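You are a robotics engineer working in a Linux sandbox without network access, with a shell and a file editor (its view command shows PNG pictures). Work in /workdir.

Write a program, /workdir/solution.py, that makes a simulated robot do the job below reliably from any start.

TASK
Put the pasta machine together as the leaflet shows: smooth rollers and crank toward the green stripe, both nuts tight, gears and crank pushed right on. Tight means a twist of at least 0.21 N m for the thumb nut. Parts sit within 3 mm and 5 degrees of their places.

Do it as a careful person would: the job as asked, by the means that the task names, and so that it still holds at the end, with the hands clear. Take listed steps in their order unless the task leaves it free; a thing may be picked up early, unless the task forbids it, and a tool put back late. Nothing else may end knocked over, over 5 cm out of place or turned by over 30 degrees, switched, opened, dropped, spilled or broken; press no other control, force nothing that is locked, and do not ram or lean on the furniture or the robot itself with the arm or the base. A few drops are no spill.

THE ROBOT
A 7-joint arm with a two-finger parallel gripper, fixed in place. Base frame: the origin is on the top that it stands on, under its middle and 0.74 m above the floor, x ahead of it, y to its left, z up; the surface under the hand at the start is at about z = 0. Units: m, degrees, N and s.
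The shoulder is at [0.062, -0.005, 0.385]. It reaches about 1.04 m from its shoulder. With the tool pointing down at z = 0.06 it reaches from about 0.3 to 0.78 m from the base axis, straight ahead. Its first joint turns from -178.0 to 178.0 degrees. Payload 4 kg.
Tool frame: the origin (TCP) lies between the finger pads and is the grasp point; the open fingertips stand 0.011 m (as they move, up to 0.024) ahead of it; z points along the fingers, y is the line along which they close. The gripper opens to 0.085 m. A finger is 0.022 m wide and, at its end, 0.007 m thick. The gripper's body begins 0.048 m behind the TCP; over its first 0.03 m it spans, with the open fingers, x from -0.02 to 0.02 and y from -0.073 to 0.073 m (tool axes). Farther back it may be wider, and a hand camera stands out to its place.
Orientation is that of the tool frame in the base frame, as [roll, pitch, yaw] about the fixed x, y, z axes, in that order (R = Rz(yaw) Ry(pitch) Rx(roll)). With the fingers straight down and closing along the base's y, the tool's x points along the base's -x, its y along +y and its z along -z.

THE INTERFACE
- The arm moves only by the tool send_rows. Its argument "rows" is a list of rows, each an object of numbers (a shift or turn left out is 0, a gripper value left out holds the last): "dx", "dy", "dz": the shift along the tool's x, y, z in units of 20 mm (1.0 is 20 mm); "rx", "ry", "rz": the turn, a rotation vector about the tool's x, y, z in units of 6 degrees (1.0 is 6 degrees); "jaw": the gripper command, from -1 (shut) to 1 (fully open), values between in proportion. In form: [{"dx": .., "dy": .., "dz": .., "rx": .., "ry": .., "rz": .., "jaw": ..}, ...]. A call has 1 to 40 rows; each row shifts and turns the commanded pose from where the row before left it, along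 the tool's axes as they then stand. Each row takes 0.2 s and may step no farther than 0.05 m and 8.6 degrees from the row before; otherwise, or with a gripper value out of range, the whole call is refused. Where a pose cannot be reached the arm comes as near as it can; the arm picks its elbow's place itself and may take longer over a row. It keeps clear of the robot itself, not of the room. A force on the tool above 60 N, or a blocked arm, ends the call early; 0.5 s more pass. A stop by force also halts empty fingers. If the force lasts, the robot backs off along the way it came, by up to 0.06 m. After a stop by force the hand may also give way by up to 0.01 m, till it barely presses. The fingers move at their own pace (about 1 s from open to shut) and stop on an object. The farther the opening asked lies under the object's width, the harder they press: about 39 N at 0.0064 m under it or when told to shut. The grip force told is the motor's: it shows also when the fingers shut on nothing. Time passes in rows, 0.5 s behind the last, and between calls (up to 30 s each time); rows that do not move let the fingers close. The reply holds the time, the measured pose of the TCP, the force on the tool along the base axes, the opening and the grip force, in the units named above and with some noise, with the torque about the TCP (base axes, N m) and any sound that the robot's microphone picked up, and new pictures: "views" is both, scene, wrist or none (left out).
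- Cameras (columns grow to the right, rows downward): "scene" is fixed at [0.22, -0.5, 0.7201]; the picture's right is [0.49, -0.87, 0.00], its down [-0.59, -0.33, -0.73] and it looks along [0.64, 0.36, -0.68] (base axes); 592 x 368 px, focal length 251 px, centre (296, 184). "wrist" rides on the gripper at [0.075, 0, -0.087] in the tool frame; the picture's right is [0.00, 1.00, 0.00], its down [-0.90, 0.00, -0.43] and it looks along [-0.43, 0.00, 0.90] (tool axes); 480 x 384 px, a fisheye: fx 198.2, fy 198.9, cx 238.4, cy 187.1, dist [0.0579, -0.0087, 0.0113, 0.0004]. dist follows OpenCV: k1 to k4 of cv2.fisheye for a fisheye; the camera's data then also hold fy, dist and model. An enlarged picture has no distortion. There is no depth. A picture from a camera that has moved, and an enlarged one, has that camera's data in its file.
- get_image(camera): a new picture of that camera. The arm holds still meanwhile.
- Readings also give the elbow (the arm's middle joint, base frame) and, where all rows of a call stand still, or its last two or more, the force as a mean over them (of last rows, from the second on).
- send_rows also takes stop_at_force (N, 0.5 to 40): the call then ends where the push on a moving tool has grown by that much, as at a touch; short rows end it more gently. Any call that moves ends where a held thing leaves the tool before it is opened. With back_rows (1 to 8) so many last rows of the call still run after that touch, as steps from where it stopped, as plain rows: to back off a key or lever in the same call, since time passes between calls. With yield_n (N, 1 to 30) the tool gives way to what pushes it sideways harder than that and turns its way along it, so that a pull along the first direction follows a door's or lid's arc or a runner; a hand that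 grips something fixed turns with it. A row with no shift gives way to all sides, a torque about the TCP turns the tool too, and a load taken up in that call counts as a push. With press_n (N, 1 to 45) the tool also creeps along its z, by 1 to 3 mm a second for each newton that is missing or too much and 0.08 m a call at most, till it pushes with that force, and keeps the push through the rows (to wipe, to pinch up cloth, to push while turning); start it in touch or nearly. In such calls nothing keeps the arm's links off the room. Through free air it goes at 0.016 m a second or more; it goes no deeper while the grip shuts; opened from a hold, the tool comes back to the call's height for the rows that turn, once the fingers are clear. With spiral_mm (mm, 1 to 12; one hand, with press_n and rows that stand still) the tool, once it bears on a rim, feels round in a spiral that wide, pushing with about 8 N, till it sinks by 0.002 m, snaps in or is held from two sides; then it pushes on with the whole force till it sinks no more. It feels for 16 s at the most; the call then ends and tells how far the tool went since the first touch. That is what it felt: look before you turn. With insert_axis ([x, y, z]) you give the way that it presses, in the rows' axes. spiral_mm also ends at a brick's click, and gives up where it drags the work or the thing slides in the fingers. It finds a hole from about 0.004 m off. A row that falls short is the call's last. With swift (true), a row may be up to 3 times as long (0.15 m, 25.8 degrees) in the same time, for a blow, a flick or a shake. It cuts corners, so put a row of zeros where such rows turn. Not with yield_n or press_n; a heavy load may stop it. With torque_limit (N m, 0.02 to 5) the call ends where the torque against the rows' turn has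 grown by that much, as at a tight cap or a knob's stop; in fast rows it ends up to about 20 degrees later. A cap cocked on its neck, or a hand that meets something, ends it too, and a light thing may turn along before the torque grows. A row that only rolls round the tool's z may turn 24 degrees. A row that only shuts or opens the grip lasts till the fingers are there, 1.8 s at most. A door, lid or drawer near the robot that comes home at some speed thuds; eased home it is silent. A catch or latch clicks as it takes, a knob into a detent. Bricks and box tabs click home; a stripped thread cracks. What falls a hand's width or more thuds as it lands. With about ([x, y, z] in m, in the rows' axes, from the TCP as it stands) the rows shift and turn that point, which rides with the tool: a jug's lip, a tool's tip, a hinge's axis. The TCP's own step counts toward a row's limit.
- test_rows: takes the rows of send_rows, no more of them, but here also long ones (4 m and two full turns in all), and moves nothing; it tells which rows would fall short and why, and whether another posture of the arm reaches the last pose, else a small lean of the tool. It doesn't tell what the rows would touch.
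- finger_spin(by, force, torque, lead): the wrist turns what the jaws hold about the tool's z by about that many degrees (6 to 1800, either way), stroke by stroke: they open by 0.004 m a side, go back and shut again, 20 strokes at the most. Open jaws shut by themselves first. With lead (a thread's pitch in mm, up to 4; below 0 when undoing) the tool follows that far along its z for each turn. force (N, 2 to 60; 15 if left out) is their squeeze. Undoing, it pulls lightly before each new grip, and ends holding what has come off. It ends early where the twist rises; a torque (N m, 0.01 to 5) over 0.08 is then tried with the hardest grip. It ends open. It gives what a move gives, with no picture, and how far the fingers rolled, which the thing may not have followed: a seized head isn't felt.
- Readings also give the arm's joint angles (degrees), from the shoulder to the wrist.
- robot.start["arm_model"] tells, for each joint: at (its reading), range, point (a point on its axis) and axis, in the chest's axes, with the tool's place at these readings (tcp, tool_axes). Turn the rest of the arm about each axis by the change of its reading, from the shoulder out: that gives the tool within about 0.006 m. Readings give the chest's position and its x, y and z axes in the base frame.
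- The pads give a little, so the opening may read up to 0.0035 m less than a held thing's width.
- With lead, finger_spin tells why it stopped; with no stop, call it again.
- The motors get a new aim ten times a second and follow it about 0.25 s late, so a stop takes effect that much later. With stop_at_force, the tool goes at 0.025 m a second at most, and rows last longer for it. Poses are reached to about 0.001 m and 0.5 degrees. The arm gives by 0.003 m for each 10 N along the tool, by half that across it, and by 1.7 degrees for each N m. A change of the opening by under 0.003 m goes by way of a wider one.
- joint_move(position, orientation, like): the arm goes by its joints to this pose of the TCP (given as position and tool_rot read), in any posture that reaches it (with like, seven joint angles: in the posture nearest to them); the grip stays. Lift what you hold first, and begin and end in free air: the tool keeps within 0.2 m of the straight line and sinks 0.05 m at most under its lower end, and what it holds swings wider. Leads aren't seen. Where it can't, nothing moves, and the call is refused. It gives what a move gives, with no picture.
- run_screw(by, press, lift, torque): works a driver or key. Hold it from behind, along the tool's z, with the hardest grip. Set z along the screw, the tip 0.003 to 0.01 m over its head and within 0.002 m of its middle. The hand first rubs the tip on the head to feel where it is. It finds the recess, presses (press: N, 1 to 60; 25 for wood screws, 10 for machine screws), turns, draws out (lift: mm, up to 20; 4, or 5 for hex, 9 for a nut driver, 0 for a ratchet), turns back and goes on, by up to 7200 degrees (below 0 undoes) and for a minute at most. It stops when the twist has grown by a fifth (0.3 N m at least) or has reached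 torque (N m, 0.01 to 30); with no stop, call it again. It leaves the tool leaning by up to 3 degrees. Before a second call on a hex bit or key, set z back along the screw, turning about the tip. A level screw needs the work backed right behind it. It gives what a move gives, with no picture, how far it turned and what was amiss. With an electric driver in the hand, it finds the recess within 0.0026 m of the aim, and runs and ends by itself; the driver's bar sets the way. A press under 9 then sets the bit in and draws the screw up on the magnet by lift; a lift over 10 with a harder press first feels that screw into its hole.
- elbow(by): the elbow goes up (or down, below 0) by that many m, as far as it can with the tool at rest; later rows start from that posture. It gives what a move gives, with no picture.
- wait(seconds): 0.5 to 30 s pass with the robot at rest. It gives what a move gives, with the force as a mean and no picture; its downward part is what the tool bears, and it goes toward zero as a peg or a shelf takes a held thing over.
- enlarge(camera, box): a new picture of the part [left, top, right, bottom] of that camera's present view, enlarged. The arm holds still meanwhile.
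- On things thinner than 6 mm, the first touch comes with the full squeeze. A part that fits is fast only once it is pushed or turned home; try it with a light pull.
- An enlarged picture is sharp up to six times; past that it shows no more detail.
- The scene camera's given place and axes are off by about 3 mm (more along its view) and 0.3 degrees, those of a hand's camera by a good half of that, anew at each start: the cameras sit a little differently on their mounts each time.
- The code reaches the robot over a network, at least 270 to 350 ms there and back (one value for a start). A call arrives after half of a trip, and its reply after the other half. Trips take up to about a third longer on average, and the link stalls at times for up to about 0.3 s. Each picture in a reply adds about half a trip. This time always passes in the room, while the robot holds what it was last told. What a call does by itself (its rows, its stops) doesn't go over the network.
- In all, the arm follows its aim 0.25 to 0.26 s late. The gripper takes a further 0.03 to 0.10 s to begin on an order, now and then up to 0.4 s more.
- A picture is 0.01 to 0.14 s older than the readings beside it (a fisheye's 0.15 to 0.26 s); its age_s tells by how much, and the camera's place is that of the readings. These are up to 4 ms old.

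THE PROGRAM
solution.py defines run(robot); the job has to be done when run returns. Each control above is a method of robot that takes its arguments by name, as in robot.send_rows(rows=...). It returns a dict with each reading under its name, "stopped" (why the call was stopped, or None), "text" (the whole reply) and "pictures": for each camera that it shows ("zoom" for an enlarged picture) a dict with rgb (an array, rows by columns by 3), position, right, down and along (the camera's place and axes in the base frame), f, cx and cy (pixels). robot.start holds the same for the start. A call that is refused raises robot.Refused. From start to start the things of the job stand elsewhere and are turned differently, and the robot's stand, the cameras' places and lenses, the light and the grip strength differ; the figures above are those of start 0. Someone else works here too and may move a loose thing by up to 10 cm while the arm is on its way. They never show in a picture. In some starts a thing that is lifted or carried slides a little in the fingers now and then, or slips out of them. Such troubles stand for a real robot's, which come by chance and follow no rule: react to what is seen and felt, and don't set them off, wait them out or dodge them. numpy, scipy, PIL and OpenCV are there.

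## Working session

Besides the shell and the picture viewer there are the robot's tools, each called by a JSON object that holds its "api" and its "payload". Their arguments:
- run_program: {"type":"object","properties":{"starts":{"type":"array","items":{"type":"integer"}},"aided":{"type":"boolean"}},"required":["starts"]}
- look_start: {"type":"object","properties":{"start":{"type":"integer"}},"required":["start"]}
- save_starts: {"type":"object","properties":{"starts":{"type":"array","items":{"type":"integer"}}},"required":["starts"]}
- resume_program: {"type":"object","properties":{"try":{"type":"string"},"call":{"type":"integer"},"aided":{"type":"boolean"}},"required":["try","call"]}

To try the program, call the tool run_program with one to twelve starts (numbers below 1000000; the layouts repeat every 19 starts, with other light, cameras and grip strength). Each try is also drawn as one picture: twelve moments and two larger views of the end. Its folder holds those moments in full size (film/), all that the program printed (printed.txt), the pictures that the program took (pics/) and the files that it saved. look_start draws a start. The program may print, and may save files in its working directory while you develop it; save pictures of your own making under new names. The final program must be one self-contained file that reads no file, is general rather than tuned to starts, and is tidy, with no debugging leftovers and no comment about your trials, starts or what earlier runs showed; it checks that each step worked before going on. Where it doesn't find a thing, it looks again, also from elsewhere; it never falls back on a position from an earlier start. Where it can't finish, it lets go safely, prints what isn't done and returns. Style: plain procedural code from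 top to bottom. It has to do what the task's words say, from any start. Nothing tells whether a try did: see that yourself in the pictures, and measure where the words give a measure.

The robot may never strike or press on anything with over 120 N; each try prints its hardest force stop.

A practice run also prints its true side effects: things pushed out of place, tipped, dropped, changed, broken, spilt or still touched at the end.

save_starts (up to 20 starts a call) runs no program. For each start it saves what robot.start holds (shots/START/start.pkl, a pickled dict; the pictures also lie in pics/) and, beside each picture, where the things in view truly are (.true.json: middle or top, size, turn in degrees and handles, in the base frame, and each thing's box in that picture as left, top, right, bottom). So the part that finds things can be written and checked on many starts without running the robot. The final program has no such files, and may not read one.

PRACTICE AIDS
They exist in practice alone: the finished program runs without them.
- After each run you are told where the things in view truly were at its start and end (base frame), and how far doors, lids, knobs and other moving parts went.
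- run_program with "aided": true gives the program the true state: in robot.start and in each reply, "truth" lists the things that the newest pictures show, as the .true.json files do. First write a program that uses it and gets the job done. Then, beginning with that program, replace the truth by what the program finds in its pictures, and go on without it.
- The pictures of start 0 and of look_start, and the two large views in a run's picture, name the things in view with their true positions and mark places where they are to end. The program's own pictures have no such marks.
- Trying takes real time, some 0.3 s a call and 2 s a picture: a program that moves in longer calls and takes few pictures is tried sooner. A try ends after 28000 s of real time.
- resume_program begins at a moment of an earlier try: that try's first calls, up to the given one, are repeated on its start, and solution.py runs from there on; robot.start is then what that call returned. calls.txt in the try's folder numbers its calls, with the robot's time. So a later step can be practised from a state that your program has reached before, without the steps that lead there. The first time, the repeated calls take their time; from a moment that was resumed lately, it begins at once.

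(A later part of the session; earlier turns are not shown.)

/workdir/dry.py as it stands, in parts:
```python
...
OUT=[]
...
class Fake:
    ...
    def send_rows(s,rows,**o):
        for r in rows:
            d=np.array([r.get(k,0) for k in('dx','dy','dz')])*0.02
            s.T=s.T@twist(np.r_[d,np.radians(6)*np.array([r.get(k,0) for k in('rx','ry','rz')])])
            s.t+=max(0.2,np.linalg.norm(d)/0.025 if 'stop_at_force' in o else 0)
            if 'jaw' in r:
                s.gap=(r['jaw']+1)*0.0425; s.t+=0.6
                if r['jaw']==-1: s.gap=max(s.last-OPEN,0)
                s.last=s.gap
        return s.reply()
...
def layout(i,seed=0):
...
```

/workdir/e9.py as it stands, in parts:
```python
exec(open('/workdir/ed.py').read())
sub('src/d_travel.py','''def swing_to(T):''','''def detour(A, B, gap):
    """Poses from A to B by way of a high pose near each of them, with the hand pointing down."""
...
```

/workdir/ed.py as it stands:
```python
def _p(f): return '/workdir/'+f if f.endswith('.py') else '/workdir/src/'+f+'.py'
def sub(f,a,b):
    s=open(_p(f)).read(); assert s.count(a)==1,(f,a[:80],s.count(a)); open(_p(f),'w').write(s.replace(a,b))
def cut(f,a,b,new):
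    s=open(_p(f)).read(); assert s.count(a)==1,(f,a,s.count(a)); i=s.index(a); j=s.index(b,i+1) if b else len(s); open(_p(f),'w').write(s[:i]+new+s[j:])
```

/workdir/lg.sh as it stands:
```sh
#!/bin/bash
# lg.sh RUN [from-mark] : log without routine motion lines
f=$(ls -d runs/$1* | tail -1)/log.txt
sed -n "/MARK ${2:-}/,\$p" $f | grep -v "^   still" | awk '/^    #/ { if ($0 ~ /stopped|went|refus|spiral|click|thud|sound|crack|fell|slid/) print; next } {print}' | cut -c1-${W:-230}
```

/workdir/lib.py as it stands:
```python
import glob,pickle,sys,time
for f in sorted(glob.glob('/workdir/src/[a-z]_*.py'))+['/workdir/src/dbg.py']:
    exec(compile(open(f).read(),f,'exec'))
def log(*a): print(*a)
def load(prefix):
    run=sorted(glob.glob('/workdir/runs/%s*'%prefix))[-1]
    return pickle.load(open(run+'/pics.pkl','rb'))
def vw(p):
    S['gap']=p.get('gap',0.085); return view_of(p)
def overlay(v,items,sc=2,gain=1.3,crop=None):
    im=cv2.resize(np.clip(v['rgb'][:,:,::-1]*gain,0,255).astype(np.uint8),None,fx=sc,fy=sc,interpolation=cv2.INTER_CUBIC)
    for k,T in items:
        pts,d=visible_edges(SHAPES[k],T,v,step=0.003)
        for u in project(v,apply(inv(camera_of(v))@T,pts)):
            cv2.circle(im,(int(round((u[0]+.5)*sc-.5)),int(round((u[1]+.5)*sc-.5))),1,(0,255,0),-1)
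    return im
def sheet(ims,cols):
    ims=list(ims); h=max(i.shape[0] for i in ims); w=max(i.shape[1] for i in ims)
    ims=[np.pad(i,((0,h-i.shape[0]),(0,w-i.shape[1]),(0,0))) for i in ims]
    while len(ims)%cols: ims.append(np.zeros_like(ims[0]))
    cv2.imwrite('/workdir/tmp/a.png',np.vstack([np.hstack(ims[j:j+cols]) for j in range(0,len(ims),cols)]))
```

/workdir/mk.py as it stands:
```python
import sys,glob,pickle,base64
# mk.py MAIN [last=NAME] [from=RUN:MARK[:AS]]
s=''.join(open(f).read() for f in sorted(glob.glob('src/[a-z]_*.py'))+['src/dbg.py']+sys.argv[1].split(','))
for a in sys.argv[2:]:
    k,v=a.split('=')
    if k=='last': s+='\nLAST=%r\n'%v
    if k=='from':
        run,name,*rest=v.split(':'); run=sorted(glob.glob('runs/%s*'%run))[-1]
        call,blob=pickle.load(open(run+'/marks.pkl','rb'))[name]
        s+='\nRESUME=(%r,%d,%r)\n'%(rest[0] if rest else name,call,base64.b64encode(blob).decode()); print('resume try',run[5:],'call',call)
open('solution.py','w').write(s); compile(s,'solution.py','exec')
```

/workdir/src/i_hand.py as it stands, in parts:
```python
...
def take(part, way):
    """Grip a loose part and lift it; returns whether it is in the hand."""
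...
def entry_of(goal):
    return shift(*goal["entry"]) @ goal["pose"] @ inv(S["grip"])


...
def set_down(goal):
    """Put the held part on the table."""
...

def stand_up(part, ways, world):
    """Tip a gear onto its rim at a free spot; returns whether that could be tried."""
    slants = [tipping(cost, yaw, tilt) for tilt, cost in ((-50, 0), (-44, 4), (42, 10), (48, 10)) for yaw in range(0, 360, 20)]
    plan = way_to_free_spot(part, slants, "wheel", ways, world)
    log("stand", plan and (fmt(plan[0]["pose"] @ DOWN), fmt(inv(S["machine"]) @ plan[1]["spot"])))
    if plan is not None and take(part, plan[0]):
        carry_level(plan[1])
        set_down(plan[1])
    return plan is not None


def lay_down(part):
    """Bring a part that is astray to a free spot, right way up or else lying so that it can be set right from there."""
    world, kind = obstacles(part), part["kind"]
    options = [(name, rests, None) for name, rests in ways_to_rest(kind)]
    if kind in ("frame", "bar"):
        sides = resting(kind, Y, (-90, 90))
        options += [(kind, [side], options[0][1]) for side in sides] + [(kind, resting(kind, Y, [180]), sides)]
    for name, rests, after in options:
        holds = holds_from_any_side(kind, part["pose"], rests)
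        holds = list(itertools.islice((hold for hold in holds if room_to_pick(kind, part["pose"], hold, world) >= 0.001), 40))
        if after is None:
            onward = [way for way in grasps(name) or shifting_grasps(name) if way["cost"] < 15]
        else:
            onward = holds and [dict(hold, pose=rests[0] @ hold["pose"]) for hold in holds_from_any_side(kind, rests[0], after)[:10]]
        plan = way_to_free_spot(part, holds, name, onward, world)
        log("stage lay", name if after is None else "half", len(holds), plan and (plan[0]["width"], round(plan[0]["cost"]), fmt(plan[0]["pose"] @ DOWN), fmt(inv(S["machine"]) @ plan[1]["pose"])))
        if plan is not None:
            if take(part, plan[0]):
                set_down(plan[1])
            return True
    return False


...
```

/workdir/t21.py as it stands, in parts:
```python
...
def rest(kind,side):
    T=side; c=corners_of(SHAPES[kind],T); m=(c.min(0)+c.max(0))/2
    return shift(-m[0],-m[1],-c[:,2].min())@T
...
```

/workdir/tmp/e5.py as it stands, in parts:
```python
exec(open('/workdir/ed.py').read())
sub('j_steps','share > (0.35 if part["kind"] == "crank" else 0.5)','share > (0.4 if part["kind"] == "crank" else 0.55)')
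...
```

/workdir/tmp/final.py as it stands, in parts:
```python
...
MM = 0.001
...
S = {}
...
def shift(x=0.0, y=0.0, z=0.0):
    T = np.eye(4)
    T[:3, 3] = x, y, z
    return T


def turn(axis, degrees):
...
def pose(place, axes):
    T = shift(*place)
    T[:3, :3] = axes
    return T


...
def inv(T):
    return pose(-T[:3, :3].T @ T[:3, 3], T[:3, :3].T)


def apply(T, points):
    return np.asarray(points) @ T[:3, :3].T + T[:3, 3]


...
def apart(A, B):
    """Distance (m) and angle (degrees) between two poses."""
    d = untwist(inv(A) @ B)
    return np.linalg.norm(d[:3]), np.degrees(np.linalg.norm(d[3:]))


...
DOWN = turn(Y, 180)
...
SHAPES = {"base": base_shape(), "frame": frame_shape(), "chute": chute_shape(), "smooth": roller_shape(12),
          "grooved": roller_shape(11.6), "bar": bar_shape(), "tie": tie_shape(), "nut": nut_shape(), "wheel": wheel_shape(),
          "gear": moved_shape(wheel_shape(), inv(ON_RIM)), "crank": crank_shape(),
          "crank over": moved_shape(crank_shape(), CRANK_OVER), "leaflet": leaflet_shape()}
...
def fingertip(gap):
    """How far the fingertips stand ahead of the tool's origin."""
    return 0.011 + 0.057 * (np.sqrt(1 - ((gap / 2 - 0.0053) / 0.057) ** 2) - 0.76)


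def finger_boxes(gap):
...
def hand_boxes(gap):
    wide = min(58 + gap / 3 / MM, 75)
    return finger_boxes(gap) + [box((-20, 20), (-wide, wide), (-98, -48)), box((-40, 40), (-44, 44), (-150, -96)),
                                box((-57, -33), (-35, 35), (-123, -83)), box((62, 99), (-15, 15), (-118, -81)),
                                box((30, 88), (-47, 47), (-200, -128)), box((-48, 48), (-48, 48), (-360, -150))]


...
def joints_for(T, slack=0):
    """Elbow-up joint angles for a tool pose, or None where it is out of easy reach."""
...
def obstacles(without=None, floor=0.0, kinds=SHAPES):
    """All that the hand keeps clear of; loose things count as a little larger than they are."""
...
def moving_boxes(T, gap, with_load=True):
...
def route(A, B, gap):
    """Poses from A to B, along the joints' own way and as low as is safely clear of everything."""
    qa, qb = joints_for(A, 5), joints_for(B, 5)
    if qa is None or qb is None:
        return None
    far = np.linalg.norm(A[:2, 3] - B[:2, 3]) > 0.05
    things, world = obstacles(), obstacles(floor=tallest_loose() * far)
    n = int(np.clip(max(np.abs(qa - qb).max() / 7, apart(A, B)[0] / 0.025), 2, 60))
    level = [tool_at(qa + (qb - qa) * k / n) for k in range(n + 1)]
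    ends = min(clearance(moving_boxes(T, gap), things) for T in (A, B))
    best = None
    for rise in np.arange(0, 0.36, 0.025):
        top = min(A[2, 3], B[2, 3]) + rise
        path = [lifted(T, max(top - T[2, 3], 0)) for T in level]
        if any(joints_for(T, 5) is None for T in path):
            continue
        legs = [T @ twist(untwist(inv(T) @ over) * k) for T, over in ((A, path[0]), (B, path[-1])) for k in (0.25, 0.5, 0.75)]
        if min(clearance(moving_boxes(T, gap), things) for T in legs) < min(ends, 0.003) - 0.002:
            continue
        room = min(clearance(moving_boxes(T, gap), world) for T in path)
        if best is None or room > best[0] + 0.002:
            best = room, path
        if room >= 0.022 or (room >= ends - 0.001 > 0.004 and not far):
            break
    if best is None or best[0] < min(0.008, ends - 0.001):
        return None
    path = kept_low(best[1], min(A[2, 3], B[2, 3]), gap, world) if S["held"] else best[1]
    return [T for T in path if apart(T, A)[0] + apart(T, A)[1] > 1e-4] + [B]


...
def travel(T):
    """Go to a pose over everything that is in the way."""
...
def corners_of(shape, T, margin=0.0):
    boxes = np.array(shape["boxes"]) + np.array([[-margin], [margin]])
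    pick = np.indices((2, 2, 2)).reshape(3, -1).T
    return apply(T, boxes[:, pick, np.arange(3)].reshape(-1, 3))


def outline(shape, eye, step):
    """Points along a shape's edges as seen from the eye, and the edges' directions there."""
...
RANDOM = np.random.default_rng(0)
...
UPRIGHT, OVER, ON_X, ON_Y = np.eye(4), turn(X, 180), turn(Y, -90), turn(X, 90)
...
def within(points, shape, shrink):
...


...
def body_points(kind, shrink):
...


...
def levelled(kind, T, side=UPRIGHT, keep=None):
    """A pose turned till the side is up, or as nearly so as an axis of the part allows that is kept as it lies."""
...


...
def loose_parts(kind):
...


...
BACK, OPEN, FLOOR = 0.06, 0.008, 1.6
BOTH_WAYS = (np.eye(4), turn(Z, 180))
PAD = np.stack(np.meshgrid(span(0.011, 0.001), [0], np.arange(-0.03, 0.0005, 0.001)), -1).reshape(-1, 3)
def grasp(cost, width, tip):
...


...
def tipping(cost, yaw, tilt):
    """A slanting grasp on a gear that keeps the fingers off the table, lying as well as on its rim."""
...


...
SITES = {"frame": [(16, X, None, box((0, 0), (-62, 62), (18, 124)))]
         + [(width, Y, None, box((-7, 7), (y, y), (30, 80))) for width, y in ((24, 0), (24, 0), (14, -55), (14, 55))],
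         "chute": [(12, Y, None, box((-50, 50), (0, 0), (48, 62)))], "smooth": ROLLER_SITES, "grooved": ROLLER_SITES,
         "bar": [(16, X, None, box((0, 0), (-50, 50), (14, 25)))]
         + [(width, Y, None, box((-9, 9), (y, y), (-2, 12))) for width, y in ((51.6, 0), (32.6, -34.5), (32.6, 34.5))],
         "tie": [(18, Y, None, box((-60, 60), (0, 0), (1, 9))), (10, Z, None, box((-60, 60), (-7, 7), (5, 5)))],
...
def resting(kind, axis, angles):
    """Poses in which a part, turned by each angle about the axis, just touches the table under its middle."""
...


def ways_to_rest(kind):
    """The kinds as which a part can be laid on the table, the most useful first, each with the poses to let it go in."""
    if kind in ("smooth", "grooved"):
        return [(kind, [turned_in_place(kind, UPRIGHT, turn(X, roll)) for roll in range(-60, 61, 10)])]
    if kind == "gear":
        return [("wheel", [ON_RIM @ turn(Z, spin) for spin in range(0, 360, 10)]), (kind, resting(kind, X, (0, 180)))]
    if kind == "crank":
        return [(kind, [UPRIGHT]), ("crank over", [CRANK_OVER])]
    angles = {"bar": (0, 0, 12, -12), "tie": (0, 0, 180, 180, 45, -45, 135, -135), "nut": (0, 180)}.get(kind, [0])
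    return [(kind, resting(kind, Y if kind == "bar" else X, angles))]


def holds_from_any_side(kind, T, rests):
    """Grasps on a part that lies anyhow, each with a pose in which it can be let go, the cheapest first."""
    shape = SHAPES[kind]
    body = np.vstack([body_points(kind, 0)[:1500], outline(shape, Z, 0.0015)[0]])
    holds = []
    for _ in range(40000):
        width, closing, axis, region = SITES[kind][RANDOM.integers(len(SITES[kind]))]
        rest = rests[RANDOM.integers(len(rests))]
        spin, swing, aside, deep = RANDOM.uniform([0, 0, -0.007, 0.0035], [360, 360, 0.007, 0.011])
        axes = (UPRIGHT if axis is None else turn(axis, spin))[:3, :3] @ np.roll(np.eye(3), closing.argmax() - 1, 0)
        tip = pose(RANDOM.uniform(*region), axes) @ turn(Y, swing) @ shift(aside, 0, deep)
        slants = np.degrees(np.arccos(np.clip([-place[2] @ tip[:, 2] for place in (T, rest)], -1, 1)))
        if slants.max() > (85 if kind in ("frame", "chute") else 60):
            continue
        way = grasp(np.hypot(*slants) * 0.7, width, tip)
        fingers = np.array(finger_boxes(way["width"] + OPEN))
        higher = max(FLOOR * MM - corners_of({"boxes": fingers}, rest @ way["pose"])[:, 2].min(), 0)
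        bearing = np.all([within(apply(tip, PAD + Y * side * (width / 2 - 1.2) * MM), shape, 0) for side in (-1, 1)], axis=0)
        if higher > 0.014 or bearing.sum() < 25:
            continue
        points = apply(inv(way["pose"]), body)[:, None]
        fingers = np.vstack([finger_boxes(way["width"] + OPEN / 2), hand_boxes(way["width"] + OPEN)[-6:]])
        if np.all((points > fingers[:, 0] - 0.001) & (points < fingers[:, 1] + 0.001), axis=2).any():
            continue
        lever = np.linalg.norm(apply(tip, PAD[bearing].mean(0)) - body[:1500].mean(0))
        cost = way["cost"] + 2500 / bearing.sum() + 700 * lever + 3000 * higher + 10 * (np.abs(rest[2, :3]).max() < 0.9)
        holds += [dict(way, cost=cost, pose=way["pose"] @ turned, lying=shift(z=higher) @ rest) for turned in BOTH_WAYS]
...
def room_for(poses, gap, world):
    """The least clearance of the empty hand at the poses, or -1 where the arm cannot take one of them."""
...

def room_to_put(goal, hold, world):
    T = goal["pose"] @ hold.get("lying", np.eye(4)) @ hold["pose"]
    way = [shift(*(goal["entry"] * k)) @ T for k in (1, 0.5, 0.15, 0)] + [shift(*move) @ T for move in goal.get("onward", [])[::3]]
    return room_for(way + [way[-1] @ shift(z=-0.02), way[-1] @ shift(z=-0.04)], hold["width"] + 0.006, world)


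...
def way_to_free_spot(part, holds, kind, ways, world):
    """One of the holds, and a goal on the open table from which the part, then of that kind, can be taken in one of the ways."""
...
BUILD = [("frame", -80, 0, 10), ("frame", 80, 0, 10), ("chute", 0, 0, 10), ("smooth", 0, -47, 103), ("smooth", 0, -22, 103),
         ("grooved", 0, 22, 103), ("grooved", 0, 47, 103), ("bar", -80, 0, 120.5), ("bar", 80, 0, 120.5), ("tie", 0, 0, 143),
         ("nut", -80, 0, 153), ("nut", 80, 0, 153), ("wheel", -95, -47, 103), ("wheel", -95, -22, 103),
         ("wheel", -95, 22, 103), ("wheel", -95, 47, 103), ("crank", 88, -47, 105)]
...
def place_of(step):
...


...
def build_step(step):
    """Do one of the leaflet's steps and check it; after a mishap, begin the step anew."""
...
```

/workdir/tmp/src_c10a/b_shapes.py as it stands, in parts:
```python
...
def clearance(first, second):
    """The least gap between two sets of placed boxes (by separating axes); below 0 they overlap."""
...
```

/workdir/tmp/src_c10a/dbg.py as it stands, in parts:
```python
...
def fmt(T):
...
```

```bash
cd /workdir && for s in 202 207; do echo == $s; W=200 ./lg.sh 032_start$s bar2 | grep -v "^    #" | grep -v "    found" | head -70; done
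```

```text
== 202
== MARK bar2 call 293 real 1063
   moved bar []
   moved bar [(np.float64(0.5370672941207886), '(815.6 459.0 0.0 | 0.0 0.0 169.9)')]
  FOUND bar True (445.0 76.2 6.7 | 36.8 89.7 -18.6)
plan bar (445.0 76.2 6.7 | 36.8 89.7 -18.6) None
stage lay bar 0 None
stage lay half 0 None
stage lay half 6 (0.032600000000000004, 103, '(-23.3 -34.5 -6.5 | 180.0 -48.5 180.0)', '(-247.3 -127.3 8.0 | -150.0 90.0 0.0)')
  close bar (0.0 -0.0 3.0 | -0.3 0.0 0.0) 0.78
  held bar (-0.5 -0.0 -0.5 | 0.1 -0.1 0.1) 0.22 (-1.9 0.0 -2.5 | 1.1 -1.2 1.4) 0.67
  SLID -3.3 -1.2
  FOUND bar True (-251.6 -125.2 7.8 | 4.2 -88.9 -34.4)
plan bar (-251.6 -125.2 7.8 | 4.2 -88.9 -34.4) None
stage lay bar 2 (0.032600000000000004, 124, '(20.6 -34.5 4.7 | 0.0 71.9 0.0)', '(-418.5 -117.4 13.6 | 0.0 -12.0 60.0)')
  close bar (0.0 0.2 -0.8 | -0.2 -0.0 -0.0) 0.87
  held bar (-0.2 -0.3 0.1 | 0.1 -0.0 -0.1) 0.84 (-0.2 -0.4 0.1 | 0.1 -0.1 -0.1) 0.84
  FOUND bar True (-416.4 -111.8 7.9 | 4.7 -88.9 49.1)
plan bar (-416.4 -111.8 7.9 | 4.7 -88.9 49.1) None
stage lay bar 9 (0.032600000000000004, 123, '(21.4 34.5 5.2 | 0.0 70.8 0.0)', '(-358.5 -117.4 13.2 | 0.0 -12.0 60.0)')
  close bar (0.0 -0.3 -0.3 | 0.1 0.0 0.0) 0.87
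  held bar (-0.6 -0.3 0.4 | 0.1 -0.1 -0.0) 0.86 (-0.7 -0.4 0.4 | 0.0 -0.5 -0.0) 0.86
  FOUND bar True (-352.6 -108.2 7.8 | 11.6 -89.6 51.7)
plan bar (-352.6 -108.2 7.8 | 11.6 -89.6 51.7) None
stage lay bar 6 (0.032600000000000004, 126, '(20.5 -34.5 4.4 | 0.0 70.7 0.0)', '(-398.5 -117.4 14.2 | 0.0 -12.0 60.0)')
  close bar (0.0 -0.3 -0.9 | -0.1 -0.0 -0.0) 0.88
  held bar (0.1 -0.1 -0.0 | 0.1 -0.0 -0.1) 0.16 (2.3 0.3 -1.1 | -1.0 -14.9 0.5) 0.25
  FOUND bar True (-394.5 -113.7 8.0 | 14.5 -89.4 49.7)
plan bar (-394.5 -113.7 8.0 | 14.5 -89.4 49.7) None
stage lay bar 10 (0.032600000000000004, 123, '(22.4 34.5 5.4 | 0.0 69.7 0.0)', '(-338.5 -117.4 13.0 | 0.0 -12.0 60.0)')
  close bar (0.0 -0.4 -0.3 | 0.2 0.0 0.0) 0.89
  held bar (-0.7 -0.2 0.4 | 0.1 0.2 -0.1) 0.86 (-0.7 -0.2 0.5 | 0.1 0.3 -0.1) 0.85
  FOUND bar True (-341.9 -119.8 7.7 | -7.8 89.2 -121.2)
plan bar (-341.9 -119.8 7.7 | -7.8 89.2 -121.2) None
stage lay bar 11 (0.032600000000000004, 123, '(-24.2 -34.5 7.2 | 0.0 65.9 -180.0)', '(-318.5 -117.4 11.7 | 0.0 12.0 -120.0)')
  close bar (-0.0 0.6 -0.7 | -0.2 -0.0 0.0) 0.90
  held bar (-0.1 -0.3 0.1 | 0.1 -0.1 -0.1) 0.87 (-0.2 -0.4 0.1 | 0.1 -0.2 -0.1) 0.87
  FOUND bar True (-314.2 -104.7 8.1 | 5.3 -89.6 63.2)
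plan bar (-314.2 -104.7 8.1 | 5.3 -89.6 63.2) None
stage lay bar 10 (0.032600000000000004, 122, '(20.3 -34.5 5.7 | 0.0 66.4 0.0)', '(-358.5 -117.4 13.9 | 0.0 -12.0 60.0)')
  close bar (0.0 -0.1 -0.5 | -0.3 -0.0 -0.0) 0.89
  held bar (-0.1 0.0 0.1 | -0.0 0.1 0.0) 0.08 (0.9 2.0 -0.6 | 1.5 1.0 -1.1) 0.24
MISHAP Trouble('it could not be taken') None
cal (540.8 95.5 0.0 | 0.0 0.0 45.0) 0.8390697674418605 [-0.8862 -1.829   0.2557] [ 0.0586 -0.2845 -0.1226]
  FOUND bar True (-356.7 -113.1 7.7 | 32.0 -89.8 30.1)
plan bar (-356.7 -113.1 7.7 | 32.0 -89.8 30.1) None
stage lay bar 7 (0.032600000000000004, 126, '(22.3 -34.5 6.0 | 0.0 65.5 0.0)', '(-338.8 -117.3 13.5 | 0.0 -12.0 60.0)')
  close bar (0.0 -0.4 -0.5 | -0.1 -0.0 -0.0) 0.88
  held bar (-0.4 0.0 0.3 | 0.2 0.1 -0.1) 0.88 (-0.5 0.1 0.4 | 0.3 -0.0 -0.2) 0.87
  FOUND bar True (-334.1 -109.2 7.3 | 32.9 -89.6 23.8)
plan bar (-334.1 -109.2 7.3 | 32.9 -89.6 23.8) None
stage lay bar 9 (0.032600000000000004, 122, '(22.5 34.5 6.5 | 0.0 66.0 0.0)', '(-298.8 -117.3 12.8 | 0.0 -12.0 60.0)')
  close bar (0.0 -0.7 -0.6 | 0.3 0.0 0.0) 0.93
MISHAP Dropped('it slipped from the fingers') bar
  FOUND bar True (-401.5 -192.2 22.1 | -179.9 -0.2 159.1)
plan bar (-401.5 -192.2 22.1 | -179.9 -0.2 159.1) None
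stage lay bar 0 None
stage lay half 22 (0.0516, 76, '(14.8 0.0 -7.9 | 180.0 30.4 180.0)', '(-333.0 -87.2 8.0 | 60.0 -90.0 0.0)')
  close bar (-0.6 0.3 -0.0 | 0.0 -0.0 -0.2) 0.81
  held bar (-0.7 -0.3 0.4 | -0.1 0.1 0.1) 0.82 (-1.2 -0.5 0.7 | -0.2 1.2 0.1) 0.84
  FOUND bar True (-334.1 -86.6 7.3 | 11.7 -89.3 48.2)
plan bar (-334.1 -86.6 7.3 | 11.7 -89.3 48.2) None
stage lay bar 12 (0.032600000000000004, 121, '(23.7 34.5 7.6 | 0.0 64.6 0.0)', '(-298.8 -117.3 11.8 | 0.0 -12.0 60.0)')
  close bar (0.0 -0.5 -0.7 | 0.3 0.0 0.0) 0.94
  held bar (-0.3 -0.3 0.2 | 0.1 0.3 -0.1) 0.86 (-0.3 -0.4 0.2 | 0.1 0.6 -0.1) 0.85
  FOUND bar True (-292.2 -110.1 7.4 | 9.6 -89.3 49.4)
plan bar (-292.2 -110.1 7.4 | 9.6 -89.3 49.4) None
stage lay bar 9 (0.032600000000000004, 122, '(21.7 34.5 7.0 | 0.0 62.7 0.0)', '(-298.8 -117.3 13.2 | 0.0 -12.0 60.0)')
  close bar (0.0 -0.6 -0.3 | 0.2 0.0 0.0) 0.93
  held bar (-1.1 -0.0 0.9 | 0.3 0.8 -0.3) 0.89 (-1.3 -0.0 1.0 | 0.3 1.1 -0.2) 0.90
  FOUND bar True (-299.6 -108.3 6.9 | 38.2 -89.6 28.3)
== 207
== MARK bar2 call 220 real 763
plan bar (271.3 30.7 0.0 | 0.0 0.0 173.3) ('(-0.0 -0.0 39.4 | 0.0 -0.0 90.0)', '(80.0 0.0 120.5 | 0.0 0.0 0.0)')
  close bar (-0.5 0.6 0.0 | 0.0 0.0 0.0) 0.89
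MISHAP Dropped('it slipped from the fingers') bar
  FOUND bar True (277.7 29.6 8.5 | 176.9 -88.1 176.6)
plan bar (277.7 29.6 8.5 | 176.9 -88.1 176.6) None
stage lay bar 8 (0.032600000000000004, 122, '(23.6 -34.5 6.1 | 0.0 71.3 0.0)', '(-241.5 -142.6 11.8 | 0.0 -12.0 -120.0)')
  close bar (-0.0 0.1 -0.5 | 0.1 0.0 -0.0) 0.76
  held bar (1.4 0.1 -0.8 | 0.7 -0.6 -0.4) 0.60 (1.4 0.2 -0.7 | 0.3 -3.4 -0.1) 0.79
  SLID -1.5 -3.4
  FOUND bar True (-248.0 -154.7 8.0 | -3.7 -89.0 -115.3)
plan bar (-248.0 -154.7 8.0 | -3.7 -89.0 -115.3) None
stage lay bar 3 (0.032600000000000004, 130, '(20.3 34.5 4.1 | 0.0 67.0 0.0)', '(-241.5 -142.6 15.4 | 0.0 -12.0 -120.0)')
  close bar (-0.0 0.7 0.2 | 0.1 -0.0 0.0) 0.85
  held bar (-0.4 -0.1 0.3 | -0.4 -0.3 0.3) 0.89 (-0.8 -0.1 0.6 | -0.5 -1.0 0.3) 0.90
  FOUND bar True (-244.3 -140.0 7.8 | 1.3 88.2 57.4)
plan bar (-244.3 -140.0 7.8 | 1.3 88.2 57.4) None
stage lay bar 7 (0.032600000000000004, 123, '(-21.0 34.5 6.4 | 0.0 63.1 180.0)', '(-282.6 -118.5 13.8 | 0.0 12.0 -30.0)')
  close bar (0.0 -1.0 0.8 | -0.2 0.0 0.0) 0.84
  FOUND bar True (-244.1 -138.8 7.7 | 16.5 89.3 71.6)
plan bar (-244.1 -138.8 7.7 | 16.5 89.3 71.6) None
stage lay bar 5 (0.032600000000000004, 123, '(-23.8 34.5 7.0 | 0.0 65.3 -180.0)', '(-241.5 -142.6 12.2 | 0.0 12.0 60.0)')
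  close bar (0.0 -1.1 0.3 | 0.0 -0.0 -0.0) 0.84
  held bar (-0.6 -0.1 0.4 | -0.2 -0.5 0.2) 0.89 (-1.1 -0.1 0.8 | -0.3 -1.7 0.2) 0.91
  FOUND bar True (-247.8 -149.2 7.9 | 6.7 88.4 66.3)
plan bar (-247.8 -149.2 7.9 | 6.7 88.4 66.3) None
stage lay bar 7 (0.032600000000000004, 122, '(-23.2 34.5 7.0 | 0.0 65.4 -180.0)', '(-241.5 -142.6 12.3 | 0.0 12.0 60.0)')
  close bar (0.0 -0.1 0.6 | 0.3 -0.0 -0.0) 0.75
UNFLIP
refused it found no way there; nothing moved
refused it found no way there; nothing moved
  held bar (0.1 -0.0 -0.1 | 0.3 -0.1 -0.2) 0.39 (-1.0 0.1 0.8 | 0.3 -9.0 -0.2) 0.92
  SLID 1.3 -9.0
  FOUND bar True (-240.8 -147.6 7.6 | -1.6 -88.5 -112.8)
plan bar (-240.8 -147.6 7.6 | -1.6 -88.5 -112.8) None
stage lay bar 4 (0.032600000000000004, 125, '(19.0 34.5 4.8 | 0.0 66.5 0.0)', '(-241.5 -142.6 15.1 | 0.0 -12.0 -120.0)')
  close bar (0.0 0.9 -0.3 | 0.1 -0.0 0.0) 0.87
  held bar (-0.1 -0.2 0.1 | 0.0 -0.4 -0.0) 0.91 (-0.3 -0.2 0.2 | 0.0 -0.9 -0.0) 0.92
  FOUND bar True (-248.2 -150.1 8.6 | -4.6 -88.5 -113.2)
plan bar (-248.2 -150.1 8.6 | -4.6 -88.5 -113.2) None
stage lay bar 5 (0.032600000000000004, 122, '(20.2 -34.5 5.4 | 0.0 67.4 0.0)', '(-241.5 -142.6 14.1 | 0.0 -12.0 -120.0)')
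  close bar (-0.0 0.5 1.0 | 0.1 -0.0 0.0) 0.74
UNFLIP
refused it found no way there; nothing moved
refused it found no way there; nothing moved
  held bar (0.3 -0.3 -0.2 | 0.7 -0.8 -0.5) 0.71 (-0.8 -0.1 0.5 | 0.5 -3.5 -0.3) 0.87
  SLID 1.0 -3.5
  FOUND bar True (-240.3 -147.8 7.9 | -5.5 -88.5 -111.1)
MISHAP Trouble('it could not be taken') None
cal (540.5 95.8 0.0 | 0.0 0.0 45.1) 0.8027282266526757 [0.0641 0.0414 0.207 ] [-0.0968 -0.0569  0.0096]
plan bar (-240.2 -148.4 7.9 | -5.5 -88.5 -111.0) None
stage lay bar 11 (0.032600000000000004, 121, '(22.7 -34.5 6.7 | 0.0 66.0 0.0)', '(-241.4 -143.2 12.5 | 0.0 -12.0 -119.9)')
  close bar (-0.0 0.4 1.2 | 0.3 -0.0 0.0) 0.85
  held bar (-0.3 -0.0 0.2 | -0.3 -0.5 0.2) 0.77 (-1.4 -0.0 1.0 | -0.4 -2.5 0.3) 0.90
  FOUND bar True (-248.7 -154.3 7.9 | 6.4 88.9 66.7)
plan bar (-248.7 -154.3 7.9 | 6.4 88.9 66.7) None
stage lay bar 7 (0.032600000000000004, 125, '(-21.0 34.5 5.7 | 0.0 63.0 180.0)', '(-282.6 -119.1 14.4 | 0.0 12.0 -29.9)')
  close bar (0.0 -0.5 0.5 | -0.1 0.0 0.0) 0.87
UNFLIP
refused it found no way there; nothing moved
refused it found no way there; nothing moved
  held bar (-0.1 0.0 0.1 | 0.0 -0.3 -0.0) 0.52 (-1.0 0.0 0.8 | -0.0 -4.5 0.0) 0.93
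  SLID 1.3 -4.5
  FOUND bar True (-287.4 -119.2 7.5 | 1.8 -89.6 148.4)
plan bar (-287.4 -119.2 7.5 | 1.8 -89.6 148.4) None
stage lay bar 5 (0.032600000000000004, 129, '(22.4 34.5 5.8 | 0.0 62.3 0.0)', '(-298.5 -118.1 14.2 | 0.0 -12.0 60.1)')
  close bar (0.0 0.1 -0.5 | 0.1 0.0 0.0) 0.94
  held bar (-0.8 0.0 0.7 | 0.4 1.0 -0.3) 0.87 (-0.8 0.0 0.6 | 0.3 1.3 -0.3) 0.87
  FOUND bar True (-291.9 -108.0 8.7 | 159.0 -89.7 -92.8)
plan bar (-291.9 -108.0 8.7 | 159.0 -89.7 -92.8) None
```

```bash
cd /workdir && sed -n '/"bar"/p' src/b_shapes.py; sed -n '/^def finger_boxes/,/^def placed/p' src/b_shapes.py | head -50; cat > tmp/t3.py <<'EOF'
import sys; ARGS=sys.argv[1:]; sys.argv=['x']
exec(open('st.py').read())
_cl=carry_level
def carry_level(goal):
    over=entry_of(dict(goal,pose=levelled('gear',goal['pose'])))
    print('%.0f'%(1000*clearance(moving_boxes(over,S['gap']),obstacles())) if joints_for(over) is not None else 'unreach',end=' ')
for i in eval(ARGS[0]):
    layout(i,0)
    for k in range(12):
        kind=BUILD[k][0]; p=min(loose_parts(kind),key=lambda p:apart(p['pose'],S['machine'])[0]); p.update(kind=kind,pose=place_of(k),fitted=True)
    print(i,end=': ')
    for k in range(12,16): build_step(k)
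    print(flush=True)
EOF
timeout 100 python3 tmp/t3.py "[10,16,0,1,13,2]"; grep -n "MISHAP" -B3 runs/032_start207/log.txt | head -8 | cut -c1-150; grep -n "FOUND bar" -B2 runs/032_start207/log.txt | head -4 | cut -c1-120
```

```text
          "grooved": roller_shape(11.6), "bar": bar_shape(), "tie": tie_shape(), "nut": nut_shape(), "wheel": wheel_shape(),
NAMES = {"frame": "side frame", "chute": "chute", "smooth": "smooth roller", "grooved": "grooved roller", "bar": "bearing bar",
def finger_boxes(gap):
    tip, half = fingertip(gap) / MM, gap / 2 / MM
    boxes = []
    for side in (-1, 1):
        boxes += [box((-11, 11), (side * half, side * (half + 7)), (tip - 38, tip)),
                  box((-8, 8), (side * half, side * (half + 14)), (tip - 40, tip - 6)),
                  box((-15, 15), (side * half, side * (half + 31)), (tip - 62, tip - 38)),
                  box((-20, 20), (side * min(half, 15), side * min(half + 42, 75)), (-52, tip - 60))]
    return boxes


def hand_boxes(gap):
    wide = min(58 + gap / 3 / MM, 75)
    return finger_boxes(gap) + [box((-20, 20), (-wide, wide), (-98, -48)), box((-40, 40), (-44, 44), (-150, -96)),
                                box((-57, -33), (-35, 35), (-123, -83)), box((62, 99), (-15, 15), (-118, -81)),
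                                box((30, 88), (-47, 47), (-200, -128)), box((-48, 48), (-48, 48), (-360, -150))]


def placed(T, boxes):
10: -45 -44 -45 -45 
16: -43 -51 -51 -51 
0: 8 -1 35 -51 
1: -51 -51 -51 -51 
13: 35 -17 -39 -45 
2: -43 -51 -51 -51 
282-    #226 t527 (270.8 29.4 40.9 | -0.0 0.1 -96.9) F [ 0.3 -0.3  0. ] M [-0.   -0.01  0.  ] g24.0/0 q 22 84 -22 22 22 75 98
283-    #227 t528 (270.7 29.4 40.9 | -0.0 0.1 -96.9) F [-0.9  0.9 -0.3] M [-0.05 -0.02  0.  ] g15.9/21 q 22 84 -22 22 22 75 98
284-    #228 t530 (272.1 28.9 64.5 | -0.0 0.1 -96.9) F [-0.1 -0.1  0. ] M [0.   0.04 0.  ] g0.2/17 q 22 82 -22 22 22 77 98
285:MISHAP Dropped('it slipped from the fingers') bar
--
574-    found bar (-240.3 -147.8 7.9 | -5.2 -88.5 -111.3) share 0.70 merit 0.72
575-    found bar (-240.3 -147.8 7.9 | -5.8 -88.5 -110.7) share 0.70 merit 0.72
576-  FOUND bar True (-240.3 -147.8 7.9 | -5.5 -88.5 -111.1)
307-    found bar (277.7 29.6 8.5 | -176.2 88.2 -2.7) share 0.68 merit 0.59
308-    found bar (277.4 29.6 8.0 | 5.7 -89.6 -12.2) share 0.65 merit 0.61
309:  FOUND bar True (277.7 29.6 8.5 | 176.9 -88.1 176.6)
--
```

```bash
cd /workdir && sed -n '/^def bar_shape/,/^def /p' src/b_shapes.py; cat > tmp/e1.py <<'EOF'
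exec(open('/workdir/ed.py').read())
cut('i_hand','def carry_level(goal):','def lay_down','''def stand_up(part, ways, world):
    """Tip a gear onto its rim at a free spot, if there is room carrying it there flat; returns whether that could be tried."""
    slants = [tipping(cost, yaw, tilt) for tilt, cost in ((-50, 0), (-44, 4), (42, 10), (48, 10)) for yaw in range(0, 360, 20)]
    level = [dict(hold, via=levelled("gear", hold["lying"])) for hold in slants]
    plan = way_to_free_spot(part, level, "wheel", ways, world) or way_to_free_spot(part, slants, "wheel", ways, world)
    log("stand", plan and ("via" in plan[0], fmt(plan[0]["pose"] @ DOWN), fmt(inv(S["machine"]) @ plan[1]["spot"])))
    if plan is not None and take(part, plan[0]):
        if "via" in plan[0]:
            travel(entry_of(dict(plan[1], pose=plan[1]["spot"] @ plan[0]["via"])))
        set_down(plan[1])
    return plan is not None


''')
sub('h_plan','''def room_to_put(goal, hold, world):
''','''def room_to_put(goal, hold, world):
    if "via" in hold and room_for([shift(*goal["entry"]) @ goal["pose"] @ hold["via"] @ hold["pose"]], hold["width"], world) < 0.02:
        return -1
''')
sub('d_travel','''    ends = min(clearance(moving_boxes(T, gap), things) for T in (A, B))
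''','''    ends = min(clearance(moving_boxes(T, gap), things) for T in (A, B))
    if clearance(moving_boxes(B, gap, False), things) < -0.005:
        return None
''')
sub('dry.py',"""            s.t+=max(0.2""","""            if 'stop_at_force' not in o and len(rows)>2 and 'parts' in S:
                c=clearance(moving_boxes(s.T,max(s.gap,0.012),False),obstacles(S.get('aim2')))
                if c<-0.003: OUT.append('HIT%d'%(c*100-1))
            s.t+=max(0.2""")
sub('h_plan','"bar": (0, 0, 12, -12)','"bar": (0, 0, 17, -17, 20, -20)')
sub('h_plan','if higher > 0.014 or bearing.sum() < 25:','if higher > (0.0025 if kind == "bar" and rest[2, 2] > 0.5 else 0.014) or bearing.sum() < 20:')
EOF
python3 tmp/e1.py; cat > tmp/t3.py <<'EOF'
import sys; ARGS=sys.argv[1:]; sys.argv=['x']
exec(open('st.py').read())
_log=log
def log(*a):
    if a[0]=='stand': print(a[1] and (a[1][0],a[1][2].split('|')[0]),end=' ')
for i in eval(ARGS[0]):
    layout(i,0); OUT.clear(); t=time.time()
    for k in range(12):
        kind=BUILD[k][0]; p=min(loose_parts(kind),key=lambda p:apart(p['pose'],S['machine'])[0]); p.update(kind=kind,pose=place_of(k),fitted=True)
    print(i,end=': ')
    for k in range(12,16): build_step(k)
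    print(set(OUT),'%.0fs'%(time.time()-t),flush=True)
EOF
cat > tmp/t4.py <<'EOF'
exec(open('lib.py').read())
T=resting('bar',Y,[90])[0]
t=time.time(); H=holds_from_any_side('bar',T,ways_to_rest('bar')[0][1]); print(len(H),time.time()-t)
for h in H[:24:2]: print(h['width'],round(h['cost']),fmt(h['pose']@DOWN),fmt(h['lying']))
EOF
(timeout 200 python3 tmp/t3.py "[10,16,0,1,13,2]" > tmp/o1.txt 2>&1 &); python3 tmp/t4.py; sleep 45; cat tmp/o1.txt
```

```text
def bar_shape():
    shape = new_shape()
    add_block(shape, (-8, 8), (-62, 62), (13.5, 22.5))
    add_ring(shape, (0, 0, 22.5), Z, 4.85)
    for y in (-47, -22, 22, 47):
        add_block(shape, (-8, 8), (y - 3.8, y + 3.8), (0, 13.5))
    return shape


def tie_shape():
0 7.961348295211792
10: (True, '(-180.0 -140.0 0.0 ') (True, '(-180.0 -140.0 0.0 ') (True, '(-180.0 -140.0 0.0 ') (True, '(-180.0 -140.0 0.0 ') {'HIT-1'} 29s
16: (True, '(240.0 -160.0 0.0 ') (True, '(200.0 -140.0 0.0 ') (True, '(200.0 -140.0 0.0 ') (True, '(200.0 -140.0 0.0 ') {'HIT-1'} 17s
```

```bash
cd /workdir; cat tmp/o1.txt; sed -n '/^def holds_from_any_side/,/^def astride/p' src/h_plan.py | grep -n "higher"
```

```text
10: (True, '(-180.0 -140.0 0.0 ') (True, '(-180.0 -140.0 0.0 ') (True, '(-180.0 -140.0 0.0 ') (True, '(-180.0 -140.0 0.0 ') {'HIT-1'} 29s
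16: (True, '(240.0 -160.0 0.0 ') (True, '(200.0 -140.0 0.0 ') (True, '(200.0 -140.0 0.0 ') (True, '(200.0 -140.0 0.0 ') {'HIT-1'} 17s
0: (True, '(-200.0 -40.0 0.0 ') (True, '(140.0 -160.0 0.0 ') (True, '(140.0 -160.0 0.0 ') (True, '(100.0 -160.0 0.0 ') {'HIT-1'} 34s
1: (True, '(-100.0 -160.0 0.0 ') (True, '(-100.0 -160.0 0.0 ') (True, '(-100.0 -160.0 0.0 ') (True, '(-100.0 -160.0 0.0 ') {'HIT-1'} 25s
13: (True, '(-160.0 -140.0 0.0 ') (True, '(-100.0 -160.0 0.0 ') (True, '(-140.0 -160.0 0.0 ') (True, '(80.0 -160.0 0.0 ') {'HIT-1'} 26s
2: (True, '(-240.0 -160.0 0.0 ') (True, '(-200.0 -140.0 0.0 ') (True, '(-200.0 -140.0 0.0 ') (True, '(-200.0 -140.0 0.0 ') {'HIT-1'} 19s
17:        higher = max(FLOOR * MM - corners_of({"boxes": fingers}, rest @ way["pose"])[:, 2].min(), 0)
19:        if higher > (0.0025 if kind == "bar" and rest[2, 2] > 0.5 else 0.014) or bearing.sum() < 20:
26:        cost = way["cost"] + 2500 / bearing.sum() + 700 * lever + 3000 * higher + 10 * (np.abs(rest[2, :3]).max() < 0.9)
27:        holds += [dict(way, cost=cost, pose=way["pose"] @ turned, lying=shift(z=higher) @ rest) for turned in BOTH_WAYS]
```

```bash
cd /workdir && cat > tmp/e1.py <<'EOF'
exec(open('/workdir/ed.py').read())
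sub('h_plan','"bar": (0, 0, 17, -17, 20, -20)','"bar": (0, 0, 18, -18)')
cut('h_plan','def holds_from_any_side(kind, T, rests):','        slants = np.degrees','''def tips_to_try(kind, rests):
    """Widths, fingertip poses on a part and poses to let it go in: on a bar's lugs from just under its edge, and at random."""
    if kind == "bar":
        for (width, closing, axis, region), turned, slant, rest in itertools.product(SITES[kind][1:], BOTH_WAYS, (41, 45, 49), rests):
            yield width, turned @ shift(0.008, region[0, 1], 0.0135) @ DOWN @ turn(Y, slant) @ shift(-0.0121, 0, 0.009), rest
    for _ in range(40000):
        width, closing, axis, region = SITES[kind][RANDOM.integers(len(SITES[kind]))]
        spin, swing, aside, deep = RANDOM.uniform([0, 0, -0.007, 0.0035], [360, 360, 0.007, 0.011])
        axes = (UPRIGHT if axis is None else turn(axis, spin))[:3, :3] @ np.roll(np.eye(3), closing.argmax() - 1, 0)
        yield width, pose(RANDOM.uniform(*region), axes) @ turn(Y, swing) @ shift(aside, 0, deep), rests[RANDOM.integers(len(rests))]


def holds_from_any_side(kind, T, rests):
    """Grasps on a part that lies anyhow, each with a pose in which it can be let go, the cheapest first."""
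    shape = SHAPES[kind]
    body = np.vstack([body_points(kind, 0)[:1500], outline(shape, Z, 0.0015)[0]])
    holds = []
    for width, tip, rest in tips_to_try(kind, rests):
''')
sub('dry.py',"OUT.append('HIT%d'%(c*100-1))","OUT.append('HIT%d_%s'%(c*100-1,sys._getframe(3).f_code.co_name))")
EOF
python3 tmp/e1.py; (timeout 100 python3 tmp/t3.py "[16]" > tmp/o1.txt 2>&1 &); python3 tmp/t4.py; sleep 12; cat tmp/o1.txt; python3 mk.py m1.py last=gear2 from=032_start207:bar2
```

```text
0 8.013202667236328
resume try 032_start207 call 220
```

```bash
cd /workdir && cat tmp/o1.txt; cat > tmp/t5.py <<'EOF'
exec(open('lib.py').read())
kind='bar'; T=resting('bar',Y,[90])[0]; rests=ways_to_rest('bar')[0][1][2:]
shape = SHAPES[kind]
body = np.vstack([body_points(kind, 0)[:1500], outline(shape, Z, 0.0015)[0]])
for width,tip,rest in itertools.islice(tips_to_try(kind,rests),36):
    slants = np.degrees(np.arccos(np.clip([-place[2] @ tip[:, 2] for place in (T, rest)], -1, 1)))
    if slants.max()>60: continue
    way = grasp(0, width, tip)
    fingers = np.array(finger_boxes(way["width"] + OPEN))
    higher = max(FLOOR * MM - corners_of({"boxes": fingers}, rest @ way["pose"])[:, 2].min(), 0)
    bearing = np.all([within(apply(tip, PAD + Y * side * (width / 2 - 1.2) * MM), shape, 0) for side in (-1, 1)], axis=0)
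    points = apply(inv(way["pose"]), body)[:, None]
    fingers = np.vstack([finger_boxes(way["width"] + OPEN / 2), hand_boxes(way["width"] + OPEN)[-6:]])
    hit=np.all((points > fingers[:, 0] - 0.001) & (points < fingers[:, 1] + 0.001), axis=2)
    print(width,slants.round(),round(higher*1000,1),bearing.sum(),hit.sum(0), fingertip(width*MM),fingertip(width*MM+OPEN))
EOF
python3 tmp/t5.py
```

```text
16: (True, '(240.0 -160.0 0.0 ') (True, '(200.0 -140.0 0.0 ') (True, '(200.0 -140.0 0.0 ') (True, '(200.0 -140.0 0.0 ') {'HIT-1_push_home'} 25s
51.6 [49. 23.] 0 33 [0 0 0 0 0 0 0 0 0 0 0 0 0 0] 0.020865994397021477 0.019146008199587422
51.6 [49. 59.] 12.3 33 [0 0 0 0 0 0 0 0 0 0 0 0 0 0] 0.020865994397021477 0.019146008199587422
51.6 [45. 27.] 0.8 36 [0 0 0 0 0 0 0 0 0 0 0 0 0 0] 0.020865994397021477 0.019146008199587422
51.6 [41. 31.] 2.0 46 [0 0 0 0 0 0 0 0 0 0 0 0 0 0] 0.020865994397021477 0.019146008199587422
32.6 [49. 23.] 0.3 33 [0 0 0 0 0 0 0 0 0 0 0 0 0 0] 0.02360852581643825 0.02267090833947008
32.6 [49. 59.] 12.7 33 [0 0 0 0 0 0 0 0 0 0 0 0 0 0] 0.02360852581643825 0.02267090833947008
32.6 [45. 27.] 1.5 36 [0 0 0 0 0 0 0 0 0 0 0 0 0 0] 0.02360852581643825 0.02267090833947008
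32.6 [41. 31.] 2.6 46 [0 0 0 0 0 0 0 0 0 0 0 0 0 0] 0.02360852581643825 0.02267090833947008
32.6 [49. 23.] 0.3 33 [0 0 0 0 0 0 0 0 0 0 0 0 0 0] 0.02360852581643825 0.02267090833947008
32.6 [49. 59.] 12.7 33 [0 0 0 0 0 0 0 0 0 0 0 0 0 0] 0.02360852581643825 0.02267090833947008
32.6 [45. 27.] 1.5 36 [0 0 0 0 0 0 0 0 0 0 0 0 0 0] 0.02360852581643825 0.02267090833947008
32.6 [41. 31.] 2.6 46 [0 0 0 0 0 0 0 0 0 0 0 0 0 0] 0.02360852581643825 0.02267090833947008
```

```bash
cd /workdir && cat > tmp/e1.py <<'EOF'
exec(open('/workdir/ed.py').read())
sub('h_plan','''        fingers = np.array(finger_boxes(way["width"] + OPEN))
''','''        fingers = np.vstack([finger_boxes(way["width"] + opening) for opening in (0, OPEN)])
''')
sub('h_plan','(41, 45, 49)','(38, 41, 44)')
sub('dry.py',"if c<-0.003:","if c<-0.003 and sys._getframe(3).f_code.co_name!='push_home':")
EOF
python3 tmp/e1.py; python3 tmp/t4.py; python3 mk.py m1.py last=gear2 from=032_start207:bar2; (sh -c 'timeout 420 python3 t21.py bar_side "[17,4,9,13,1]"; timeout 400 python3 dry.py m1.py "range(0,19,3)"' > tmp/o1.txt 2>&1 &)
```

```text
18 7.876896142959595
0.0516 120 (-24.9 0.0 13.6 | 0.0 44.0 180.0) (-3.5 0.0 4.5 | 0.0 18.0 0.0)
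0.0516 124 (-24.9 0.0 14.5 | 0.0 41.0 180.0) (-3.5 0.0 3.6 | 0.0 18.0 0.0)
0.0516 130 (-24.8 0.0 15.4 | 0.0 38.0 180.0) (-3.5 0.0 2.6 | 0.0 18.0 0.0)
0.032600000000000004 137 (-26.9 -34.5 15.6 | 0.0 44.0 180.0) (-3.5 0.0 4.5 | 0.0 18.0 0.0)
0.032600000000000004 139 (-26.9 34.5 15.6 | 0.0 44.0 180.0) (-3.5 0.0 4.5 | 0.0 18.0 0.0)
0.032600000000000004 141 (-26.7 -34.5 16.6 | 0.0 41.0 180.0) (-3.5 0.0 3.6 | 0.0 18.0 0.0)
0.032600000000000004 143 (-26.7 34.5 16.6 | 0.0 41.0 180.0) (-3.5 0.0 3.6 | 0.0 18.0 0.0)
0.032600000000000004 147 (-26.5 -34.5 17.6 | 0.0 38.0 180.0) (-3.5 0.0 2.6 | 0.0 18.0 0.0)
0.032600000000000004 149 (-26.5 34.5 17.6 | 0.0 38.0 180.0) (-3.5 0.0 2.6 | 0.0 18.0 0.0)
resume try 032_start207 call 220
```

{"api": "resume_program", "payload": {"try": "032_start207", "call": 228, "aided": true}}

```text
start 207: the program ran to its end; ended at 2239 s after 520 calls; force stops 0; side effects: none; picture: runs/033_start207/film.png
truly, at the start (base frame, m): side frame middle [0.36, 0.05, 0.062], turned 41.0 degrees; bearing bar middle [0.359, -0.129, 0.011], turned 138.0 degrees; side frame middle [0.59, 0.262, 0.062], turned 44.0 degrees; bearing bar middle [0.711, 0.309, 0.011], turned 38.0 degrees; pasta chute middle [0.267, -0.039, 0.031], turned 92.0 degrees; smooth roller middle [0.488, -0.247, 0.012], turned -50.0 degrees; roller gear middle [0.602, -0.098, 0.007], turned -108.0 degrees; smooth roller middle [0.389, -0.168, 0.012], turned -44.0 degrees; roller gear middle [0.683, -0.077, 0.007], turned 31.0 degrees; grooved roller middle [0.899, 0.196, 0.012], turned -44.0 degrees; roller gear middle [0.714, -0.007, 0.007], turned 46.0 degrees; grooved roller middle [0.825, 0.232, 0.012], turned -28.0 degrees; roller gear middle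 [0.781, 0.025, 0.007], turned 30.0 degrees; tie bar middle [0.619, 0.018, 0.005], turned 43.0 degrees; roller crank middle [0.802, 0.358, 0.01], turned 40.0 degrees; thumb nut middle [0.496, -0.062, 0.007], turned 71.0 degrees
truly, at the end (base frame, m): side frame middle [0.484, 0.038, 0.072], turned 45.0 degrees; bearing bar middle [0.484, 0.039, 0.132], turned 45.0 degrees; side frame middle [0.598, 0.153, 0.072], turned 45.0 degrees; bearing bar middle [0.598, 0.153, 0.132], turned 45.0 degrees; pasta chute middle [0.54, 0.094, 0.041], turned 46.0 degrees; smooth roller middle [0.558, 0.081, 0.115], turned -45.0 degrees; roller gear middle [0.507, -0.005, 0.114], turned 135.0 degrees; smooth roller middle [0.575, 0.064, 0.115], turned 135.0 degrees; roller gear middle [0.489, 0.013, 0.114], turned 135.0 degrees; grooved roller middle [0.509, 0.129, 0.115], turned 135.0 degrees; roller gear middle [0.714, -0.007, 0.007], turned 46.0 degrees; grooved roller middle [0.524, 0.111, 0.115], turned 135.0 degrees; roller gear middle [0.781, 0.025, 0.007], turned 30.0 degrees; tie bar middle [0.541, 0.096, 0.148], turned 45.0 degrees; roller crank middle [0.802, 0.358, 0.01], turned 40.0 degrees; thumb nut middle [0.484, 0.039, 0.16], turned 56.0 degrees
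mishap bar2 T the hand was stopped on its way: stopped in row 1: the held  None
mishap bar2 T it could not be taken None
```

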